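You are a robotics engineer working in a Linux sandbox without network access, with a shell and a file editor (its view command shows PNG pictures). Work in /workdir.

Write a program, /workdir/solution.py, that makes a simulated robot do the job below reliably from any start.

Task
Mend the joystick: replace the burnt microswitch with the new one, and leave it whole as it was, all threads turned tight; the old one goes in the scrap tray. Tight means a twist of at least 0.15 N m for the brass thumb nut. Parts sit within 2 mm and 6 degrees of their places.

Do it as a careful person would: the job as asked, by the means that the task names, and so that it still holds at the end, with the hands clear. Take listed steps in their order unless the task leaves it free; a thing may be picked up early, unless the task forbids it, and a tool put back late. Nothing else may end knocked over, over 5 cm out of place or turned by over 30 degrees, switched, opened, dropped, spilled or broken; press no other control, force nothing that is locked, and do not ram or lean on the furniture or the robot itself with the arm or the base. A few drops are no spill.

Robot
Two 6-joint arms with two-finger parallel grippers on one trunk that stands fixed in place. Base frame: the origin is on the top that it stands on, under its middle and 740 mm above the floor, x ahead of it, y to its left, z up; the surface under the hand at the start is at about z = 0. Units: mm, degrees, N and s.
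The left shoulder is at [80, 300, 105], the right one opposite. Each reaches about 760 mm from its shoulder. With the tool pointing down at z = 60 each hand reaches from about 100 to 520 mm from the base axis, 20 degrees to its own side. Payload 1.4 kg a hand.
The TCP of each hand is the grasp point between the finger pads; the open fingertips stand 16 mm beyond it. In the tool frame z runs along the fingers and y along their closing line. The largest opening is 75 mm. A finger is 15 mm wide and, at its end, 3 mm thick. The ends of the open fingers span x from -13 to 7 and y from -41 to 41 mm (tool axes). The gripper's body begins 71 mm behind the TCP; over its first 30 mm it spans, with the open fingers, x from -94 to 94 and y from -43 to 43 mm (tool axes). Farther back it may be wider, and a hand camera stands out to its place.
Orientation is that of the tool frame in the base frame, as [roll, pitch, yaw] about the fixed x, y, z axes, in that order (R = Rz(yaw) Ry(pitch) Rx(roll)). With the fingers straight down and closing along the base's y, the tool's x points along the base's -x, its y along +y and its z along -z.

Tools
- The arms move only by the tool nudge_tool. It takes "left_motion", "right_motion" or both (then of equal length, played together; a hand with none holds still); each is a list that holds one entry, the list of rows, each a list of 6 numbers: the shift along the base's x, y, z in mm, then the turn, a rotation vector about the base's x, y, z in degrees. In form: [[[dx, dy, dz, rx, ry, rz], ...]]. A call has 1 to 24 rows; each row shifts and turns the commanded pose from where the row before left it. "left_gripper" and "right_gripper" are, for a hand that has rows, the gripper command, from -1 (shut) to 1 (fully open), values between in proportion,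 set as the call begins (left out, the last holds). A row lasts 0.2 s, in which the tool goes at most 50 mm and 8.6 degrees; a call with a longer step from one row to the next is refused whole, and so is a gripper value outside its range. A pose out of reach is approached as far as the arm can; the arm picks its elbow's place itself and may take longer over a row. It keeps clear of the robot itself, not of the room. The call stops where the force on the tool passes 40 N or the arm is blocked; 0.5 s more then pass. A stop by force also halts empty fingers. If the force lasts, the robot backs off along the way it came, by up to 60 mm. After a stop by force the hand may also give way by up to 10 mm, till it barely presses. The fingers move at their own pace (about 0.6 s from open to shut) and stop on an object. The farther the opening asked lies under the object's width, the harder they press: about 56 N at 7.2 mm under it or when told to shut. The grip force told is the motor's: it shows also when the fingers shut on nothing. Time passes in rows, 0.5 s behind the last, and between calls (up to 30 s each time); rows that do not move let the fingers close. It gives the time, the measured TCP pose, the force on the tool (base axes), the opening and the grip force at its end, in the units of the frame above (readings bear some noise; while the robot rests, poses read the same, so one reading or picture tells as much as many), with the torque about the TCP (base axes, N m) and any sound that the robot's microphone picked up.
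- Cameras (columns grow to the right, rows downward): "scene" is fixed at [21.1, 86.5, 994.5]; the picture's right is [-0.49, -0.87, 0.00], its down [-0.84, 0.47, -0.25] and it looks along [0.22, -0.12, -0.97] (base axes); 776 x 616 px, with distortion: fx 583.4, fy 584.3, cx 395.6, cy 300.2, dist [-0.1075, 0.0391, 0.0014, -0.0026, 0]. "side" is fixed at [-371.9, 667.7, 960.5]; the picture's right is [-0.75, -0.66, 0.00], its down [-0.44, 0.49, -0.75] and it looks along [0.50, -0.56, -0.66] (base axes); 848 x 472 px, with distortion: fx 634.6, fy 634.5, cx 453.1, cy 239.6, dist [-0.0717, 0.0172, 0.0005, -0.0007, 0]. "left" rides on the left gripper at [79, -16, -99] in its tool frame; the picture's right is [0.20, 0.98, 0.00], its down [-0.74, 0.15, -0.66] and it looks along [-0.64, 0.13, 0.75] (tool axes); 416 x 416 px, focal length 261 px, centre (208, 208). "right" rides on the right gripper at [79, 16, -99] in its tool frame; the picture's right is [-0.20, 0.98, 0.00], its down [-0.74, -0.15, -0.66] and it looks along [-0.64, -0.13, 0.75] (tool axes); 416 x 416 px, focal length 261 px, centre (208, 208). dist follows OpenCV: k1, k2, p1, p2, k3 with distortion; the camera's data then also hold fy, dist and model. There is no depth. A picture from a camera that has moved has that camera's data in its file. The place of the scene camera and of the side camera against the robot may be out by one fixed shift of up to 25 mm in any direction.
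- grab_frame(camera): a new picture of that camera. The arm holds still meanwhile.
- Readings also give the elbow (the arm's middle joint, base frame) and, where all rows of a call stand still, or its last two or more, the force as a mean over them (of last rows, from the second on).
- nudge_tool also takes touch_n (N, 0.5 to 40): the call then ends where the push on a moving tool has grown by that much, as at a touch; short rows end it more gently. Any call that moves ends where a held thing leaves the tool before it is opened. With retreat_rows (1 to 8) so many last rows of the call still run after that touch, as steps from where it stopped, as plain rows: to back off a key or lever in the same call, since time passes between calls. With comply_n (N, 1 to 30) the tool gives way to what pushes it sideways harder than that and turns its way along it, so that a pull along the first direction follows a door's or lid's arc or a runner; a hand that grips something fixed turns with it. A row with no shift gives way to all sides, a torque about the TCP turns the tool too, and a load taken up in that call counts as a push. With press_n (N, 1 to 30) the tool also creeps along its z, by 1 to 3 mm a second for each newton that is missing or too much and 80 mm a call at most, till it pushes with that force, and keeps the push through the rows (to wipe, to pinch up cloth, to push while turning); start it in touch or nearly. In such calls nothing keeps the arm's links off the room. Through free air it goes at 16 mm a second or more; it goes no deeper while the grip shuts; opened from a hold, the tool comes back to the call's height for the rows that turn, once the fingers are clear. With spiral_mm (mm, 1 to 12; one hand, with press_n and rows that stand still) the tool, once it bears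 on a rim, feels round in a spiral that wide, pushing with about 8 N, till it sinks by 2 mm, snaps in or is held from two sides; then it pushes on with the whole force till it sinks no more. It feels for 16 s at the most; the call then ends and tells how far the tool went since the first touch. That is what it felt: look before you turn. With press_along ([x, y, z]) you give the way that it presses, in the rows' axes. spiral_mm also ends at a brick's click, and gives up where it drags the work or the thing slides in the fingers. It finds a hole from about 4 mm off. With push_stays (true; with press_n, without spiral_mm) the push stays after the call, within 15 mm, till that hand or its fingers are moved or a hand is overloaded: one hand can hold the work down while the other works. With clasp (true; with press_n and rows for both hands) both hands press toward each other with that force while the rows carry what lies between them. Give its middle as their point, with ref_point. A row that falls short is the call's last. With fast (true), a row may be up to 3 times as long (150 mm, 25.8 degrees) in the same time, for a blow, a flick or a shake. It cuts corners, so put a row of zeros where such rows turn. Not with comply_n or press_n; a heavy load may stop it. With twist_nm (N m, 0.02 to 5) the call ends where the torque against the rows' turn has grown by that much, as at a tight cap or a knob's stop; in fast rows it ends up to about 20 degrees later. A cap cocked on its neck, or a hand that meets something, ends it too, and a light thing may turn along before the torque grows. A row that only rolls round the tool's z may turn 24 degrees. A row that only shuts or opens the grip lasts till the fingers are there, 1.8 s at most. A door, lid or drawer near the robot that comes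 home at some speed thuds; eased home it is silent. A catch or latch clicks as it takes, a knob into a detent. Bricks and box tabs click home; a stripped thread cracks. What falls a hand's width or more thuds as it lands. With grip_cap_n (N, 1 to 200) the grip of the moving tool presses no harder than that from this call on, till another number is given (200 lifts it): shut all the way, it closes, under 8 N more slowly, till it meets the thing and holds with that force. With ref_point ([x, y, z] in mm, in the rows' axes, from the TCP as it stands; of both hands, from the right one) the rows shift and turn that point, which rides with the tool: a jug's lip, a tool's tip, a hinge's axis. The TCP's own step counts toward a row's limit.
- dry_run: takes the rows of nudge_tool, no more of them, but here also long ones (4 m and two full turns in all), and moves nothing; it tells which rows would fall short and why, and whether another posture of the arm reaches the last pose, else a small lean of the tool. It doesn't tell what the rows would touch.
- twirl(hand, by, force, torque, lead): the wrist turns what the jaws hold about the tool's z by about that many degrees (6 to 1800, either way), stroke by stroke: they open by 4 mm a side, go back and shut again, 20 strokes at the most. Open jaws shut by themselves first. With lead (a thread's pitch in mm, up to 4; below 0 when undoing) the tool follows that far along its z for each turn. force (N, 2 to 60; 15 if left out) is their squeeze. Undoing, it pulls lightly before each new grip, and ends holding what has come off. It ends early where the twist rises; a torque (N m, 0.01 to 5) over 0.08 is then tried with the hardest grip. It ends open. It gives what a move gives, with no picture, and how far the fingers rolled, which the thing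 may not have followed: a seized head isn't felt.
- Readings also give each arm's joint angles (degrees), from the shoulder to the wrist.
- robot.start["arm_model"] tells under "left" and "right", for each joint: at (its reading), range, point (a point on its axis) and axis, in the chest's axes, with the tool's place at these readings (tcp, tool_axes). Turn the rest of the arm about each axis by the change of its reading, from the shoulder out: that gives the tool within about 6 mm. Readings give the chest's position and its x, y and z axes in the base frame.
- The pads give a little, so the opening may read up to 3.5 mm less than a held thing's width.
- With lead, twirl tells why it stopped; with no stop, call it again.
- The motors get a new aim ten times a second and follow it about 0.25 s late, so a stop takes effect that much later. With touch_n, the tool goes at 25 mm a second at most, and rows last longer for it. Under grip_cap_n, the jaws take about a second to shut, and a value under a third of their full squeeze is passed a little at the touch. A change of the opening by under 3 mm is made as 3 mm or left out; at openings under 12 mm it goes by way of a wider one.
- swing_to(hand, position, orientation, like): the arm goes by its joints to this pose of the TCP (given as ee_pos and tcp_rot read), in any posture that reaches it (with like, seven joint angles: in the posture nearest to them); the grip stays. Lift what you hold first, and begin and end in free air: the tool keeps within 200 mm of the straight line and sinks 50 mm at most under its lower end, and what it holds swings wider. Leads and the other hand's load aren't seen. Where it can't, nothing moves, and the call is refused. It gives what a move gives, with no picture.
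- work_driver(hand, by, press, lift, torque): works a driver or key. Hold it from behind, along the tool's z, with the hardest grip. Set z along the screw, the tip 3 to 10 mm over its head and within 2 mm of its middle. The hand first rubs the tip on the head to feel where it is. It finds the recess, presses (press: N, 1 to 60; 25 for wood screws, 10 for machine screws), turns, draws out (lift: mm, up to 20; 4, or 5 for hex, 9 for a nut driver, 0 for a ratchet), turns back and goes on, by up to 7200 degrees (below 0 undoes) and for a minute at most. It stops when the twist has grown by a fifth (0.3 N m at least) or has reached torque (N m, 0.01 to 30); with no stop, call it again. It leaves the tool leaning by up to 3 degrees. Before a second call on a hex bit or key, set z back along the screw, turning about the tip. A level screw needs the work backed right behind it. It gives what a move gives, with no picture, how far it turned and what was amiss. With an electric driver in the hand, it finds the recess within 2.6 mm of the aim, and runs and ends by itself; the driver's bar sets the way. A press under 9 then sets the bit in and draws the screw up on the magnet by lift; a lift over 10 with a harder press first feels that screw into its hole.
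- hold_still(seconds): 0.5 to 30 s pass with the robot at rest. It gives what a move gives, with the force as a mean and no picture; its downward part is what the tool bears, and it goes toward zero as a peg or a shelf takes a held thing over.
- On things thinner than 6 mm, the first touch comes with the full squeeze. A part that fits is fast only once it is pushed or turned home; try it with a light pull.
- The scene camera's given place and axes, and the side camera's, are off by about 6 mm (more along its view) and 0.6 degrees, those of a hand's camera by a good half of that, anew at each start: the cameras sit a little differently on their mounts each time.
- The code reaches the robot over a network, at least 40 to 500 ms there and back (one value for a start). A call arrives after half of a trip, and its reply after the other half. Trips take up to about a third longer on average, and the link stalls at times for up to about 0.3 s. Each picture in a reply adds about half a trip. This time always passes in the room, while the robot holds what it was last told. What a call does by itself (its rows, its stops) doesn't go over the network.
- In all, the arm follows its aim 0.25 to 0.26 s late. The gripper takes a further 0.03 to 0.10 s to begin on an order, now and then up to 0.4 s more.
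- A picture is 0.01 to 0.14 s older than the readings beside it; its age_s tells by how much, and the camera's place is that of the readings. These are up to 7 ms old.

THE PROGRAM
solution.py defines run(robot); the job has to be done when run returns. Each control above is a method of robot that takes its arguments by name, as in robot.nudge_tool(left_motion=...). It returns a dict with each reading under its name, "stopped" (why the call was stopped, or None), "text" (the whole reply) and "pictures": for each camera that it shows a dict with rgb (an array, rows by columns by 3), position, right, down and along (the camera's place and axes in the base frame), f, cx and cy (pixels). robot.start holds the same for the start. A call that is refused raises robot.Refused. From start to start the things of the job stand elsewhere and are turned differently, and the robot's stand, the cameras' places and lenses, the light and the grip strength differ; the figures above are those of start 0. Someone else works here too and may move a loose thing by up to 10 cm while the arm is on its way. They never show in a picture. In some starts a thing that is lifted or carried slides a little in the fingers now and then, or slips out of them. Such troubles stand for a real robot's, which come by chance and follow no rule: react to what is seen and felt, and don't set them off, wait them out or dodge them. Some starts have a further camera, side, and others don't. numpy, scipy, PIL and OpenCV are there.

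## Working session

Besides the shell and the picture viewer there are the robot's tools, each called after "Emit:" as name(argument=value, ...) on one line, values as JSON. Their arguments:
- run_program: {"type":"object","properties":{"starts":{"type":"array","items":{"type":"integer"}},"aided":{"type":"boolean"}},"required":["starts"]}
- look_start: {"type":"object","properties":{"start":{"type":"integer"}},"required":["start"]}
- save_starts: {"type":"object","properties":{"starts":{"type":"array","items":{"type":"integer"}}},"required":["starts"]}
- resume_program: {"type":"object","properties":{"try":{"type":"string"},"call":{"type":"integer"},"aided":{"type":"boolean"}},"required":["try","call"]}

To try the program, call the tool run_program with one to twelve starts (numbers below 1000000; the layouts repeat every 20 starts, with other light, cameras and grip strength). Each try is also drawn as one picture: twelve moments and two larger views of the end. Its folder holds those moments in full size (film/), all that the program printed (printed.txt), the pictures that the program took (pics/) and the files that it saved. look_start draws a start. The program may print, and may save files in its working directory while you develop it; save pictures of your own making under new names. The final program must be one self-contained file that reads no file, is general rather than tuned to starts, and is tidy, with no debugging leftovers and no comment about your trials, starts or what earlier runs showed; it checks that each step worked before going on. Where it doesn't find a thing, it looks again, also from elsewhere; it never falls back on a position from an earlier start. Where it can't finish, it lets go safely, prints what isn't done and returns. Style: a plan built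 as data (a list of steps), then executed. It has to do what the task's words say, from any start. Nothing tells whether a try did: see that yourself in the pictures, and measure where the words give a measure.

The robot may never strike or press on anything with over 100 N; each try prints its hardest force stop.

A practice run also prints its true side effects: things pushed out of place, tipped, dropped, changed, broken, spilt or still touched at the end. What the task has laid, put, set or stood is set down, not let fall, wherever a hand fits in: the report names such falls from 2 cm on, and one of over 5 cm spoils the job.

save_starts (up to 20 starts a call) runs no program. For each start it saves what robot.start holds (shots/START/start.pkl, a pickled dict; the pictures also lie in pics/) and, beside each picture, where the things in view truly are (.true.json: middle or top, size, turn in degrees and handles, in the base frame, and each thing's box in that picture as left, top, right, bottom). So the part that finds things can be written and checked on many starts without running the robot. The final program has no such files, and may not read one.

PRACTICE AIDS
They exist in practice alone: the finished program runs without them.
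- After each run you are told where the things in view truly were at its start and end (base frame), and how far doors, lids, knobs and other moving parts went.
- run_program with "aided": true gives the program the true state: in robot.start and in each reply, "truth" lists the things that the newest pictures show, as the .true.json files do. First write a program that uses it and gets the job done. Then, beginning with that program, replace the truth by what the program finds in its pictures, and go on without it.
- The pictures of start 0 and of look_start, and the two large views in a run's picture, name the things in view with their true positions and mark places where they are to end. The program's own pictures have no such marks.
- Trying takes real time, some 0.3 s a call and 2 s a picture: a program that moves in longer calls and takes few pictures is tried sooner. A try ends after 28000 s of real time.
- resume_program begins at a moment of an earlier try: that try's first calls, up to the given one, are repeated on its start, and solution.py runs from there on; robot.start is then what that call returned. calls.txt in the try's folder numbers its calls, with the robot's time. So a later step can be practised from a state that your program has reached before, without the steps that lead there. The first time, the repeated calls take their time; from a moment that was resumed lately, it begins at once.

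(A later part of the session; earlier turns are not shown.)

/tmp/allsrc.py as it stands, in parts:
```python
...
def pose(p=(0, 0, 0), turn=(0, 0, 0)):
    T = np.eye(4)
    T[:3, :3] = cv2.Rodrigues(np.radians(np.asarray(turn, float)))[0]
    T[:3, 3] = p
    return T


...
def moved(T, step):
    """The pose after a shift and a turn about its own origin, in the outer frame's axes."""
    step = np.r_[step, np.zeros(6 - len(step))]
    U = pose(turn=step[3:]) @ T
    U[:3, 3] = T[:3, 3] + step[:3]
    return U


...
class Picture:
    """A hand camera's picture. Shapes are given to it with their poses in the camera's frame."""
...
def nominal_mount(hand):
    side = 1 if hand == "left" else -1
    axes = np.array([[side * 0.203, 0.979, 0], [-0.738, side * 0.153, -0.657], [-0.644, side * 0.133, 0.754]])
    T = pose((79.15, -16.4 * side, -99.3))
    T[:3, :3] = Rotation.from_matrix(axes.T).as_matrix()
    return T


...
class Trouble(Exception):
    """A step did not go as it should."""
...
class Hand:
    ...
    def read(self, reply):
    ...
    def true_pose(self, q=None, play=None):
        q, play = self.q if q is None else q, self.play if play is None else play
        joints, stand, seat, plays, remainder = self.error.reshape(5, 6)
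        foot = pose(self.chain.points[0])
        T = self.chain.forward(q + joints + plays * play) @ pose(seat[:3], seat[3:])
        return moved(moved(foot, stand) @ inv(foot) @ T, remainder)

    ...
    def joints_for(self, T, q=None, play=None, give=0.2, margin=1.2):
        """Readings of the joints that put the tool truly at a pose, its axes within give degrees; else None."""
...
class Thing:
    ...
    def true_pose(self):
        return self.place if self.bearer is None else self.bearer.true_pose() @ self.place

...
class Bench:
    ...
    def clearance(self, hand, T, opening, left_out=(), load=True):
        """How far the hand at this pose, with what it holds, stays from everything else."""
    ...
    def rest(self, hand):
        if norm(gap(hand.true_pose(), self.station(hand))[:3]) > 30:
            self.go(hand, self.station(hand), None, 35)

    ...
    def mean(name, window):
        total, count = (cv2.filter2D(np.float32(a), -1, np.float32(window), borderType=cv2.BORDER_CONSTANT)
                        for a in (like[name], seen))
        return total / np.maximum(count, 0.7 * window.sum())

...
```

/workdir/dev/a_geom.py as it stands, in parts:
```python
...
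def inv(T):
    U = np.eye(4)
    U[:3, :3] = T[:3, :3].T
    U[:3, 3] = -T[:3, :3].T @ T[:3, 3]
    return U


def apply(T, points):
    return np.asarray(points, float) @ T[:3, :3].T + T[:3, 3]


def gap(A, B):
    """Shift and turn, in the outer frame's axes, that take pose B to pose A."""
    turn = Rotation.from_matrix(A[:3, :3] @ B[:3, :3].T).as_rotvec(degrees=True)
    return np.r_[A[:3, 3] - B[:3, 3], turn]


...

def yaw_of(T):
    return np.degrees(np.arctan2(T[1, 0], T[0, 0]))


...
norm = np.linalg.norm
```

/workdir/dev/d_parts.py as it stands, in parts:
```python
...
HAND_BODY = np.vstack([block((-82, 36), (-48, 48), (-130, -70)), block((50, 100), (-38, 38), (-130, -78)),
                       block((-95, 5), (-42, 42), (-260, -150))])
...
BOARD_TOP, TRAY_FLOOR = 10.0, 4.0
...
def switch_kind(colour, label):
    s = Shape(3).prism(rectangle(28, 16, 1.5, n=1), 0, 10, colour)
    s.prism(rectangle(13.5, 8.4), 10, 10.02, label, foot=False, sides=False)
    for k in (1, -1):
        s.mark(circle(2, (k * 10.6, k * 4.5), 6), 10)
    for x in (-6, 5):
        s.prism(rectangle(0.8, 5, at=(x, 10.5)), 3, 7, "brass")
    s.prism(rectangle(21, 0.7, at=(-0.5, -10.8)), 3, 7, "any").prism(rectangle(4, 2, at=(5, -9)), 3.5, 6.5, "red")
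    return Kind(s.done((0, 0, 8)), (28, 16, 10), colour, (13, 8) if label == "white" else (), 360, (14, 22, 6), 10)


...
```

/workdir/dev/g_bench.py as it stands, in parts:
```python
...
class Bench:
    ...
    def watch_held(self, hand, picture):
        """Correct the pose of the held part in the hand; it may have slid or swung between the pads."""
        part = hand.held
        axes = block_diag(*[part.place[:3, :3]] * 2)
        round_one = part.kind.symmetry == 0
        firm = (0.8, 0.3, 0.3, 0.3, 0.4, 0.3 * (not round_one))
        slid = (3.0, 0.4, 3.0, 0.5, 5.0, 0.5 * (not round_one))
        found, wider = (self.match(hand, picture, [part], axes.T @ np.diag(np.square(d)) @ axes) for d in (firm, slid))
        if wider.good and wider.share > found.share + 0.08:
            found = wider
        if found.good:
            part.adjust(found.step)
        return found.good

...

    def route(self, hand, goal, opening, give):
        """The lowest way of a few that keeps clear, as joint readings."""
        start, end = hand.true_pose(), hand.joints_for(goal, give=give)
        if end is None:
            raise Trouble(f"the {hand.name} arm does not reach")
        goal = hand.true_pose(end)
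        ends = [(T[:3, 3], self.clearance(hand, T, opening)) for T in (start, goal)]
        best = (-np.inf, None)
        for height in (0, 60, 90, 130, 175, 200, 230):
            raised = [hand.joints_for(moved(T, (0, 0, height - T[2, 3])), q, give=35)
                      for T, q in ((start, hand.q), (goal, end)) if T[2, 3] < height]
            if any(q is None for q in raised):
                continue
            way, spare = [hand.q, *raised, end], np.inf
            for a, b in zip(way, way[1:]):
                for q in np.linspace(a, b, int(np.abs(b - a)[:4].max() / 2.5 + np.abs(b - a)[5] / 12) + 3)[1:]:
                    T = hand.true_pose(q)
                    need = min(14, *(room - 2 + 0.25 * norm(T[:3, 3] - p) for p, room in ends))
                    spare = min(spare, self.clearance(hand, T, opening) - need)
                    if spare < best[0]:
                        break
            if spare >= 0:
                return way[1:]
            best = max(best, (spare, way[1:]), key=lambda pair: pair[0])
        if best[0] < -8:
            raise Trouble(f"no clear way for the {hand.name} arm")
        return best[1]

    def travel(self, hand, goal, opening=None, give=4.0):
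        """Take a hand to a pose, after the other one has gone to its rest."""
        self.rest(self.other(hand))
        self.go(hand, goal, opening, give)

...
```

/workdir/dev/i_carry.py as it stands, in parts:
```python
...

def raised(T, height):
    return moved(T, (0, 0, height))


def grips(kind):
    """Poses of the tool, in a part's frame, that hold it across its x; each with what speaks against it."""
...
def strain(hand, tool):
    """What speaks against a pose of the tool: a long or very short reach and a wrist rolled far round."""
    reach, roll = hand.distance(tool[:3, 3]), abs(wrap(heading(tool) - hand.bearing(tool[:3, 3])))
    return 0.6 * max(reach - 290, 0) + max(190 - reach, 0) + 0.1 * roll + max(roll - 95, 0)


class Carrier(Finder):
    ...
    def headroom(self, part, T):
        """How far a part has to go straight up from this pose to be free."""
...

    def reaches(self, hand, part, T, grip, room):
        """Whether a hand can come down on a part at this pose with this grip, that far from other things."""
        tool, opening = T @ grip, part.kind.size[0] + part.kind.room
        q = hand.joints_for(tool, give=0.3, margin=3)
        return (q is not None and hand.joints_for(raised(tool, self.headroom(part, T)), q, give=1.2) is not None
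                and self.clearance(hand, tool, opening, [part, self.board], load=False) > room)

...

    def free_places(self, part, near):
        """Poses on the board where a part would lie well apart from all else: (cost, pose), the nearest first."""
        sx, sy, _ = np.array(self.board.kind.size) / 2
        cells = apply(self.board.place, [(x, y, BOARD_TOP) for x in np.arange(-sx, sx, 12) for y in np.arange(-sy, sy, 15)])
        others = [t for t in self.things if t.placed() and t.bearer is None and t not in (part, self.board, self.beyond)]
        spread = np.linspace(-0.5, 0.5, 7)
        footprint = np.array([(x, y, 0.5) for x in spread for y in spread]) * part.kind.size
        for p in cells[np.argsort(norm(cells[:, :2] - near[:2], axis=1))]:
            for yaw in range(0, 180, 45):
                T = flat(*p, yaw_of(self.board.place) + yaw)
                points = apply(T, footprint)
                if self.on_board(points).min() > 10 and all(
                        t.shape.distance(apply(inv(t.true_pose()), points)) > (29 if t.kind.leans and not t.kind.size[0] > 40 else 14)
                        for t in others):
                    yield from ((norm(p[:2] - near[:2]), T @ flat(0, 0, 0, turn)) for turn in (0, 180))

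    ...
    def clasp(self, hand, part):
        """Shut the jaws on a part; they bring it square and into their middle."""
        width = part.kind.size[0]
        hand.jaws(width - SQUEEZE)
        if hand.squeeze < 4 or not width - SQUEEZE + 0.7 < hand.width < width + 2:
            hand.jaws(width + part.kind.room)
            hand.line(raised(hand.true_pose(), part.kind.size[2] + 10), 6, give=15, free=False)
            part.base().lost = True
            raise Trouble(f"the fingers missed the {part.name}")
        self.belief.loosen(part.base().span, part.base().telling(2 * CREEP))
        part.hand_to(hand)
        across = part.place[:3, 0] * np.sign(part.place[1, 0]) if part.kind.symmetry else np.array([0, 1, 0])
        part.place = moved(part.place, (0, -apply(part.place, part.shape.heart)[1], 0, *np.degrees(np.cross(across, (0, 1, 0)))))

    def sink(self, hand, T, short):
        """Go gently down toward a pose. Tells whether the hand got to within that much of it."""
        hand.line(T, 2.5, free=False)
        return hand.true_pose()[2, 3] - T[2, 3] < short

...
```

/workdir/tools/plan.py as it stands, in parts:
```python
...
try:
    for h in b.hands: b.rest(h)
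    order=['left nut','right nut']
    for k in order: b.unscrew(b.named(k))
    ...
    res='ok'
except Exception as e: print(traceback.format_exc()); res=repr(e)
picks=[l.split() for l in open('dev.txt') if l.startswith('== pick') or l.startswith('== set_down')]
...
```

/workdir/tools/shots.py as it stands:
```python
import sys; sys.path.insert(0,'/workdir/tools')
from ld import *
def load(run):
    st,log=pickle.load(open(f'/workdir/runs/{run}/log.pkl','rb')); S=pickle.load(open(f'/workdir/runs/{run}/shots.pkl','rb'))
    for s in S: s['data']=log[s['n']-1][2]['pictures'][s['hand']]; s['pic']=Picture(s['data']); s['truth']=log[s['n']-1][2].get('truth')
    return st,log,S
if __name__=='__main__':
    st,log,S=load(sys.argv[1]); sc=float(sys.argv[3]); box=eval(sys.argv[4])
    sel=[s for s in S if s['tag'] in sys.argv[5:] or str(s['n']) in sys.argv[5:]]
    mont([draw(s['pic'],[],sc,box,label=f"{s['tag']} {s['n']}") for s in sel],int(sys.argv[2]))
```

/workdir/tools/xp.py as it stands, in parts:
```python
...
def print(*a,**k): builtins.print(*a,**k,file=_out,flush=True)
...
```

```bash
cd /workdir && for n in 1 3 5 19; do echo "--- $n"; grep -E "^==|File|Error|    go" /tmp/mock/$n/dev.txt | tail -14 | cut -c1-170; done; python3 - <<'E'
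import glob,json
for n in range(20):
    tr={(t['name'],t['centre'][2]<50):t for f in glob.glob(f'/workdir/shots/{n}/pics/*.true.json') for t in json.load(open(f))['things'] if 'centre' in t}
    print(n,tr[('dust guard',False)]['centre'][:2],[(tr[k]['centre'],tr[k]['yaw']) for k in (('microswitch',True),('scrap tray',True)) if k in tr])
E
```

```text
--- 1
    go #103 left [230. 300. 200.] -90 miss [ -0.03   0.03   0.01   1.41 -10.9    2.69] t 283.4
    go #104 right [170. -60. 128.] 0 miss [ 0.81 -0.73  0.48 -0.09  0.02 -0.17] t 288.6
    go #109 right [ 187. -190.   72.] 79 miss [-0.54  0.52  0.42 -0.02 -0.08  0.25] t 300.2
== mount new switch #116
== pick new switch #116 left (array([-0. , -3.5, 18.1]), -90)
    go #117 right [ 230. -300.  200.] 90 miss [ -0.05   0.25   0.18  -1.24 -10.89  -2.59] t 313.2
    go #118 left [85. 54. 40.] -129 miss [ 1.15 -0.14  0.47 -0.03 -0.05  0.22] t 316.4
  File "/workdir/tools/plan.py", line 28, in <module>
  File "<string>", line 45, in g
  File "/tmp/allsrc.py", line 1439, in mount
  File "/tmp/allsrc.py", line 1036, in travel
  File "<string>", line 45, in g
  File "/tmp/allsrc.py", line 1044, in go
  File "/tmp/allsrc.py", line 1030, in route
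--- 3
  File "/workdir/tools/plan.py", line 22, in <module>
  File "/tmp/allsrc.py", line 1040, in rest
  File "<string>", line 45, in g
  File "/tmp/allsrc.py", line 1044, in go
  File "/tmp/allsrc.py", line 1030, in route
--- 5
    go #87 left [248.  92. 135.] -90 miss [ 0.93  0.97  0.54 -0.04  0.05  0.24] t 244.2
== set_down link board #91 (array([394., 255.,  10.]), 0)
    go #92 left [394. 258.  46.] -90 miss [-0.29 -1.37  0.54  0.11  0.08 -0.24] t 255.6
== scrap burnt switch #97
== pick burnt switch #97 right (array([-0. ,  3.5, 18.1]), 90)
    go #98 left [230. 300. 200.] -90 miss [  0.03  -0.17   0.5    1.24 -10.76   2.6 ] t 265.2
    go #99 right [220.  90. 128.] 0 miss [-0.53 -0.43  0.37 -0.01  0.05  0.05] t 270.4
    go #104 right [ 237. -128.   72.] 45 miss [-0.91  0.73  0.2  -0.03  0.06  0.18] t 280.8
== mount new switch #111
  File "/workdir/tools/plan.py", line 28, in <module>
  File "<string>", line 45, in g
  File "/tmp/allsrc.py", line 1431, in mount
    goal = self.fetch(part, lambda: [(turn, self.seat_of(part) @ flat(0, 0, 0, turn)) for turn in turns])
  File "/tmp/allsrc.py", line 1285, in fetch
--- 19
== scrap burnt switch #98
== pick burnt switch #98 right (array([-0. ,  3.5, 18.1]), 90)
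    go #99 right [220. -60. 128.] 0 miss [ 1.15 -0.85 -0.    0.05  0.02 -0.27] t 271.2
    go #104 right [ 236. -276.   72.] 15 miss [-0.33  0.72  0.32  0.02  0.08  0.18] t 281.8
== mount new switch #111
== pick new switch #111 right (array([-0. ,  3.5, 18.1]), 90)
    go #112 right [266. 126.  50.] 84 miss [ 1.1  -0.56  0.51  0.    0.   -0.16] t 297.4
  File "/workdir/tools/plan.py", line 28, in <module>
  File "<string>", line 45, in g
  File "/tmp/allsrc.py", line 1439, in mount
  File "/tmp/allsrc.py", line 1036, in travel
  File "<string>", line 45, in g
  File "/tmp/allsrc.py", line 1044, in go
  File "/tmp/allsrc.py", line 1030, in route
0 [248.0, -10.0] [([195.0, 153.0, 15.0], 58.0), ([240.0, -225.0, 21.0], -90.0)]
1 [198.0, -60.0] [([83.0, 51.0, 5.0], 141.0), ([188.0, -186.0, 21.0], 4.0)]
2 [248.0, 90.0] [([83.0, 101.0, 5.0], -78.0), ([240.0, -125.0, 21.0], -90.0)]
3 [198.0, -10.0] [([93.0, 33.0, 5.0], 76.0), ([200.0, -151.0, 21.0], -71.0)]
4 [248.0, 90.0] [([89.0, 101.0, 5.0], -129.0), ([240.0, -125.0, 21.0], -90.0)]
5 [248.0, 90.0] [([250.0, 203.0, 15.0], -46.0), ([240.0, -125.0, 21.0], -90.0)]
6 [248.0, 90.0] [([137.0, 99.0, 5.0], -165.0), ([240.0, -125.0, 21.0], -90.0)]
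7 [248.0, -10.0] [([279.0, 169.0, 15.0], 33.0), ([240.0, -225.0, 21.0], -90.0)]
8 [248.0, -60.0] [([111.0, 51.0, 5.0], -58.0), ([240.0, -275.0, 21.0], -90.0)]
9 [248.0, -10.0] [([173.0, 158.0, 5.0], 97.0), ([240.0, -225.0, 21.0], -90.0)]
10 [248.0, -10.0] [([279.0, 128.0, 15.0], 99.0), ([240.0, -225.0, 21.0], -90.0)]
11 [248.0, 90.0] [([61.0, 149.0, 5.0], 72.0), ([240.0, -125.0, 21.0], -90.0)]
12 [198.0, 90.0] [([75.0, 133.0, 5.0], 110.0), ([190.0, -125.0, 21.0], -90.0)]
13 [248.0, -110.0] [([115.0, -152.0, 5.0], -144.0), ([240.0, -325.0, 21.0], -90.0)]
14 [248.0, 90.0] [([81.0, 113.0, 5.0], -50.0), ([240.0, -125.0, 21.0], -90.0)]
15 [248.0, 90.0] [([137.0, 99.0, 5.0], -13.0), ([240.0, -125.0, 21.0], -90.0)]
16 [248.0, -10.0] [([309.0, 191.0, 15.0], -108.0), ([240.0, -225.0, 21.0], -90.0)]
17 [248.0, -10.0] [([212.0, 126.0, 15.0], -17.0), ([240.0, -225.0, 21.0], -90.0)]
18 [248.0, -10.0] [([312.0, 155.0, 15.0], -11.0), ([240.0, -225.0, 21.0], -90.0)]
19 [248.0, -60.0] [([266.0, 129.0, 15.0], 174.0), ([240.0, -275.0, 21.0], -90.0)]
```

```bash
cd /workdir && python3 - <<'E'
s=open('tools/plan.py').read()
s=s.replace("    for h in b.hands: b.rest(h)\n","    P=b.beyond.place; b.beyond.place=None\n    for h in b.hands: b.rest(h)\n    b.beyond.place=P\n")
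s+='''
if 'no clear' in res:
    import sys
    tb=TB
    while tb.tb_next: tb=tb.tb_next
    v=tb.tb_frame.f_locals; h=v['hand']; builtins.print(v['ends'],v['best'][0])
    for height in (60,90,130,175,200,230):
        r=[h.joints_for(moved(T,(0,0,height-T[2,3])),q,give=35) for T,q in ((v['start'],h.q),(v['goal'],v['end'])) if T[2,3]<height]; builtins.print(height,r)
        if any(q is None for q in r): continue
        way=[h.q,*r,v['end']]
        for a,c in zip(way,way[1:]): builtins.print('   ',[round(b.clearance(h,h.true_pose(q),v['opening'])) for q in np.linspace(a,c,14)])
'''
s=s.replace("res=repr(e)","res=repr(e); TB=e.__traceback__")
open('tools/plan.py','w').write(s)
E
python3 tools/plan.py 1; python3 tools/plan.py 19
```

```text
1 [198.0, -60.0] Trouble('no clear way for the left arm') cpu 6 t 323.2 r.r.l.r.l.rl
[(array([85.1 , 53.51, 38.08]), np.float64(5.5838057844636815)), (array([176.34, -59.99, 126.67]), np.float64(7.6364655947706845))] -8.638795804393823
60 [array([ 85.92,  -6.45, 124.5 ,  49.66,  79.94, -42.26])]
    [6, 6, 6, 6, 6, 6, 6, 6, 6, 6, 6, 6, 6, 6]
    [6, 7, 6, 6, 11, 16, 20, 16, 10, 9, 12, 13, 10, 8]
90 [array([ 85.87,  -7.77, 118.71,  56.78,  79.93, -42.3 ])]
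    [6, 5, 5, 5, 5, 5, 5, 5, 5, 5, 5, 5, 5, 6]
    [6, 7, 7, 7, 11, 17, 22, 18, 17, 19, 18, 13, 11, 8]
130 [array([ 85.82,  -8.23, 110.  ,  65.96,  79.92, -42.36]), array([  73.29,   24.45,   72.2 ,   85.57,   76.1 , -107.33])]
    [6, 5, 5, 5, 4, 4, 4, 4, 4, 4, 5, 5, 5, 6]
    [6, 7, 7, 7, 12, 17, 23, 29, 30, 30, 22, 20, 14, 8]
    [8, 8, 8, 8, 8, 8, 8, 8, 8, 8, 8, 8, 8, 8]
175 [array([ 85.76,  -7.1 ,  98.71,  76.13,  79.91, -42.42]), array([  73.51,   19.4 ,   69.12,   86.8 ,   76.56, -105.8 ])]
    [6, 5, 4, 3, 3, 3, 2, 2, 3, 3, 3, 4, 5, 6]
    [6, 8, 9, 8, 12, 17, 23, 29, 30, 30, 30, 30, 30, 30]
    [30, 30, 30, 30, 30, 24, 21, 17, 14, 10, 10, 8, 8, 8]
200 [array([ 85.72,  -5.72,  91.61,  81.85,  79.91, -42.45]), array([  73.63,   16.6 ,   67.53,   86.8 ,   76.82, -104.89])]
    [6, 4, 3, 2, 1, -1, -1, -1, -1, 1, 2, 3, 4, 6]
    [6, 8, 9, 9, 12, 18, 23, 29, 30, 30, 30, 30, 30, 30]
    [30, 30, 30, 30, 30, 30, 30, 27, 23, 17, 12, 10, 8, 8]
230 [array([ 85.79,  -5.22,  84.01,  86.8 ,  80.15, -42.03]), array([  73.74,   13.74,   65.06,   86.8 ,   77.06, -103.88])]
    [6, 4, 2, -1, -3, -4, -5, -5, -4, -2, 1, 3, 5, 8]
    [8, 9, 11, 12, 13, 18, 23, 29, 30, 30, 30, 30, 30, 30]
    [30, 30, 30, 30, 30, 30, 30, 30, 30, 26, 18, 11, 7, 8]
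19 [248.0, -60.0] Trouble('no clear way for the right arm') cpu 6 t 304.4 r.r.r.r.r.rr
[(array([265.3 , 125.59,  48.23]), np.float64(14.6654326945809)), (array([219.58, -60.  , 126.96]), np.float64(7.637947219636371))] -13.056350292046261
60 [array([ 65.  ,  43.86,  57.74,  63.31,  84.92, -18.51])]
    [15, 15, 15, 15, 15, 15, 15, 15, 15, 15, 15, 15, 16, 17]
    [17, 9, 5, 18, 30, 29, 17, 9, 2, -2, 0, 4, 4, 8]
90 [array([ 64.98,  44.86,  49.15,  70.9 ,  84.92, -18.53])]
    [15, 15, 15, 15, 18, 20, 20, 20, 20, 20, 21, 23, 23, 23]
    [23, 23, 30, 30, 30, 30, 26, 14, 5, -2, 0, 5, 4, 8]
130 [array([ 64.95,  50.61,  29.22,  85.08,  84.91, -18.55]), array([ 56.76,   0.71, 101.67,  67.97, 101.16,  55.9 ])]
    [15, 16, 19, 23, 24, 24, 24, 24, 25, 27, 28, 30, 30, 30]
    [30, 30, 30, 30, 30, 30, 30, 25, 12, 4, 0, 4, 6, 8]
    [8, 8, 8, 8, 8, 8, 8, 8, 8, 8, 8, 8, 8, 8]
175 [None, array([ 56.71,   1.79,  90.27,  78.29, 101.16,  55.85])]
200 [None, array([ 56.69,   3.2 ,  82.92,  84.22, 101.15,  55.83])]
230 [None, array([ 56.45,   1.68,  77.54,  86.8 , 100.66,  54.92])]
```

```bash
cd /workdir && python3 - <<'E'
s=open('dev/g_bench.py').read()
a=s.index('    def route('); b=s.index('    def travel(')
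s=s[:a]+'''    def route(self, hand, goal, opening, give):
        """The lowest way up, across and down that keeps clear, as joint readings."""
        end = hand.joints_for(goal, give=give)
        if end is None:
            raise Trouble(f"the {hand.name} arm does not reach")
        ends = [(T, self.clearance(hand, T, opening), [q]) for q in (hand.q, end) for T in [hand.true_pose(q)]]

        def lack(a, b):
            """How much room is lacking between two postures, over what their ends leave."""
            count = int(np.abs(b - a)[:4].max() / 2.5 + np.abs(b - a)[5] / 12) + 3
            poses = [hand.true_pose(q) for q in np.linspace(a, b, count)[1:]]
            need = [min(14, *(room - 2 + 0.25 * norm(gap(T, E)[:2]) + 0.04 * abs(T - E)[2, 3] for E, room, _ in ends)) for T in poses]
            return max(n - self.clearance(hand, T, opening) for n, T in zip(need, poses))

        best, upright = (np.inf, None), 0.0
        for height in (0, 60, 95, 130, 155, 180, 205, 230):
            for T, _, steps in ends:
                q = hand.joints_for(raised(T, height - T[2, 3]), steps[-1], give=35) if T[2, 3] < height - 3 else None
                if q is not None:
                    upright = max(upright, lack(steps[-1], q))
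                    steps.append(q)
            up, down = ends[0][2], ends[1][2][::-1]
            best = min(best, (max(upright, lack(up[-1], down[0])), up[1:] + down), key=lambda offer: offer[0])
            if best[0] <= upright:
                break
        if best[0] > 8:
            raise Trouble(f"no clear way for the {hand.name} arm")
        return best[1]

'''+s[b:]
open('dev/g_bench.py','w').write(s)
s=open('dev/i_carry.py').read()
s=s.replace('''def raised(T, height):
    return moved(T, (0, 0, height))


''','')
a=s.index('    def reaches('); b=s.index('    def free_places(')
s=s[:a]+'''    def effort(self, hand, part, T, grip, room):
        """What speaks against a hand coming down with a grip on a part at this pose, that far from other things."""
        tool, opening = T @ grip, part.kind.size[0] + part.kind.room
        above = raised(tool, self.headroom(part, T))
        q = hand.joints_for(tool, give=0.3, margin=3)
        if q is None or hand.joints_for(above, q, give=1.2) is None:
            return np.inf
        low, high = (self.clearance(hand, U, opening, [part, self.board], load=False) for U in (tool, above))
        if min(low, high) < room or apply(tool, HAND_BODY)[:, 2].min() < BOARD_TOP + 10:
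            return np.inf
        return strain(hand, tool) + 8 * max(14 - high, 0)

    def way(self, part, goals, hands=None, room=0.8, start=None):
        """The best hand, grip and goal for taking a part to one of some goals (cost, pose); else None."""
        if start is None and isinstance(part.bearer, Hand):
            holds = [(0, part.bearer, inv(part.place))] * (part.bearer in (hands or self.hands))
        else:
            start = part.true_pose() if start is None else start
            holds = [(cost + self.effort(hand, part, start, grip, 0.8), hand, grip)
                     for hand in hands or self.hands for cost, grip in grips(part.kind)]
        holds, goals = [hold for hold in holds if hold[0] < np.inf], iter(goals)
        while holds and (batch := list(islice(goals, 30))):
            offers = [(a + b + strain(hand, T @ grip), hand, grip, T) for a, hand, grip in holds for b, T in batch]
            for _, hand, grip, T in sorted(offers, key=lambda offer: offer[0])[:150]:
                if self.effort(hand, part, T, grip, room) < np.inf:
                    return hand, grip, T
        return None

'''+s[b:]
open('dev/i_carry.py','w').write(s)
s=open('dev/a_geom.py').read()
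s=s.replace('def yaw_of(T):','''def raised(T, height):
    return moved(T, (0, 0, height))


def yaw_of(T):''')
open('dev/a_geom.py','w').write(s)
s=open('dev/d_parts.py').read()
s=s.replace("(14, 22, 6), 10)","(14, 22, 6, 30, -8, 38, -20), 10)")
open('dev/d_parts.py','w').write(s)
s=open('tools/plan.py').read()
s=s[:s.index("if 'no clear' in res")]
open('tools/plan.py','w').write(s)
E
seq 0 19 | xargs -P2 -I{} env OMP_NUM_THREADS=1 OPENBLAS_NUM_THREADS=1 python3 tools/plan.py {}; for n in `seq 0 19`; do echo $n $(grep -E "^== pick (new|burnt)" /tmp/mock/$n/dev.txt | cut -d' ' -f3,6- | tr -d ' ' | sed 's/array//'); done
```

```text
0 [248.0, -10.0] ok cpu 9 t 509.0 l.r.l.r.l.rllrlrl
1 [198.0, -60.0] ok cpu 10 t 517.0 r.r.l.r.l.rllrlrr
3 [198.0, -10.0] Trouble('no hand can take the new switch to its place') cpu 6 t 302.4 l.r.l.r.l.r
2 [248.0, 90.0] ok cpu 10 t 502.2 l.l.l.l.l.rllllll
4 [248.0, 90.0] ok cpu 10 t 507.2 l.l.l.l.l.rrlllll
5 [248.0, 90.0] ok cpu 10 t 503.6 l.l.l.l.l.rllllll
6 [248.0, 90.0] ok cpu 10 t 504.2 l.l.l.l.l.rrlllll
7 [248.0, -10.0] ok cpu 9 t 509.2 l.r.l.r.l.rllrlrl
8 [248.0, -60.0] ok cpu 9 t 512.4 r.r.l.r.l.rllrlrr
9 [248.0, -10.0] ok cpu 9 t 509.4 l.r.l.r.l.rllrlrl
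10 [248.0, -10.0] ok cpu 9 t 512.4 l.r.l.r.l.rllrlrl
11 [248.0, 90.0] ok cpu 10 t 498.0 l.l.l.l.l.rllllll
12 [198.0, 90.0] ok cpu 11 t 500.0 l.l.l.l.r.rlrllll
13 [248.0, -110.0] ok cpu 10 t 489.8 r.r.r.r.r.rrrrrrr
14 [248.0, 90.0] ok cpu 10 t 499.8 l.l.l.l.l.rllllll
15 [248.0, 90.0] ok cpu 10 t 500.8 l.l.l.l.l.rllllll
16 [248.0, -10.0] ok cpu 10 t 517.4 l.r.l.r.r.rlrrlrl
17 [248.0, -10.0] ok cpu 9 t 509.8 l.r.l.r.l.rllrlrl
18 [248.0, -10.0] ok cpu 9 t 508.0 l.r.l.r.l.rllrlrl
19 [248.0, -60.0] ok cpu 9 t 482.4 r.r.r.r.r.rrrrrrr
0 burntright(([-0.,3.5,18.1]),90) newleft(([-0.,3.5,18.1]),90)
1 burntright(([-0.,3.5,18.1]),90) newleft(([-0.,-5.4,18.2]),-90)
2 burntright(([-0.,3.5,18.1]),90) newleft(([-0.,3.5,18.1]),90)
3 burntright(([-0.,3.5,18.1]),90)
4 burntright(([-0.,3.5,18.1]),90) newright(([-0.,3.5,18.1]),90)
5 burntright(([-0.,3.5,18.1]),90) newleft(([0.,2.,16.2]),-90)
6 burntright(([-0.,3.5,18.1]),90) newright(([-0.,3.5,18.1]),90)
7 burntright(([-0.,3.5,18.1]),90) newleft(([-0.,3.5,18.1]),90)
8 burntright(([-0.,3.5,18.1]),90) newleft(([-0.,3.5,18.1]),90)
9 burntright(([-0.,3.5,18.1]),90) newleft(([-0.,3.5,18.1]),90)
10 burntright(([-0.,3.5,18.1]),90) newleft(([-0.,3.5,18.1]),90)
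11 burntright(([-0.,3.5,18.1]),90) newleft(([-0.,3.5,18.1]),90)
12 burntright(([-0.,3.5,18.1]),90) newleft(([-0.,3.5,18.1]),90)
13 burntright(([-0.,3.5,18.1]),90) newright(([-0.,3.5,18.1]),90)
14 burntright(([-0.,3.5,18.1]),90) newleft(([-0.,3.5,18.1]),90)
15 burntright(([-0.,3.5,18.1]),90) newleft(([-0.,3.5,18.1]),90)
16 burntright(([-0.,3.5,18.1]),90) newleft(([-0.,-1.5,17.7]),-90)
17 burntright(([-0.,3.5,18.1]),90) newleft(([-0.,3.5,18.1]),90)
18 burntright(([-0.,3.5,18.1]),90) newleft(([-0.,3.5,18.1]),90)
19 burntright(([-0.,3.5,18.1]),90) newright(([-0.,3.5,18.1]),90)
```

```bash
cd /workdir && python3 - <<'E'
s=open('dev/i_carry.py').read()
s=s.replace("    return 0.6 * max(reach - 290, 0)","    return (1.4 if tool[2, 3] > 80 else 0.6) * max(reach - 290, 0)")
a=s.index("        across = part.place[:3, 0]"); b=s.index("    def sink(")
s=s[:a]+"        part.place[1, 3] -= apply(part.place, part.shape.heart)[1]\n\n"+s[b:]
s=s.replace("they bring it square and into their middle","they bring it into their middle")
open('dev/i_carry.py','w').write(s)
s=open('dev/g_bench.py').read()
s=s.replace("firm = (0.8, 0.3, 0.3, 0.3, 0.4, 0.3 * (not round_one))","firm = (0.8, 0.3, 0.3, 0.3, 0.4, 0.7 * (not round_one))").replace("5.0, 0.5 * (not","5.0, 1.0 * (not")
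open('dev/g_bench.py','w').write(s)
E
python3 tools/plan.py 2; cat > /tmp/t.py <<'E'
import sys; sys.path.insert(0,'/workdir/tools')
from shots import *
st,log,S=load('008_start2')
for s in S[::12]:
    pass
d=[]
for k,(n,a,r) in enumerate(log):
    if n=='grab_frame':
        p=[x for x in log[:k] if 'left_ee_pos' in x[2]][-1][2]; T=pose(p['left_ee_pos']); T[:3,:3]=Rotation.from_euler('xyz',p['left_tcp_rot'],degrees=True).as_matrix()
        d.append(gap(inv(T)@Picture(r['pictures']['left']).read_pose,nominal_mount('left')))
d=np.array(d); print(d.mean(0),d.std(0),np.abs(d).max(0))
import glob
for n in range(20):
    st=pickle.load(open(f'/workdir/shots/{n}/start.pkl','rb')); o=[]
    for h in HANDS:
        T=pose(st[h+'_ee_pos']); T[:3,:3]=Rotation.from_euler('xyz',st[h+'_tcp_rot'],degrees=True).as_matrix(); o.append(gap(inv(T)@Picture(st['pictures'][h]).read_pose,nominal_mount(h)))
    if n<8: print(n,*o)
E
python3 /tmp/t.py
```

```text
2 [248.0, 90.0] ok cpu 9 t 497.2 l.l.l.l.l.lllllll
[-0.33 -0.07 -0.52 -0.01  0.05  0.05] [0.29 0.28 0.18 0.05 0.05 0.05] [0.9  1.14 1.08 0.11 0.16 0.24]
0 [-0.04  0.19 -0.51 -0.08 -0.03 -0.05] [-0.15  0.38  0.79 -0.14 -0.    0.01]
1 [ 0.19  0.03 -1.09  0.01  0.07  0.01] [ 0.21  0.35  0.93  0.04  0.01 -0.04]
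2 [ 0.   -0.2  -0.46  0.02 -0.03  0.02] [-0.19 -0.25  0.82 -0.07 -0.03  0.04]
3 [-0.07  0.2  -0.31  0.03  0.06 -0.02] [-0.08 -0.08  0.72 -0.04  0.01 -0.09]
4 [ 0.03 -0.09 -0.49  0.06  0.04 -0.02] [-0.29 -0.22  0.68  0.02  0.09 -0.07]
5 [-0.49  0.1  -0.83  0.01  0.21  0.03] [-0.28  0.09  0.51 -0.09  0.16  0.03]
6 [-0.07  0.19 -0.38  0.03  0.11 -0.09] [-0.2   0.35  0.45 -0.01  0.08 -0.04]
7 [ 0.05  0.28 -0.62  0.09  0.11 -0.04] [-0.    0.48  0.42  0.11  0.06 -0.04]
```

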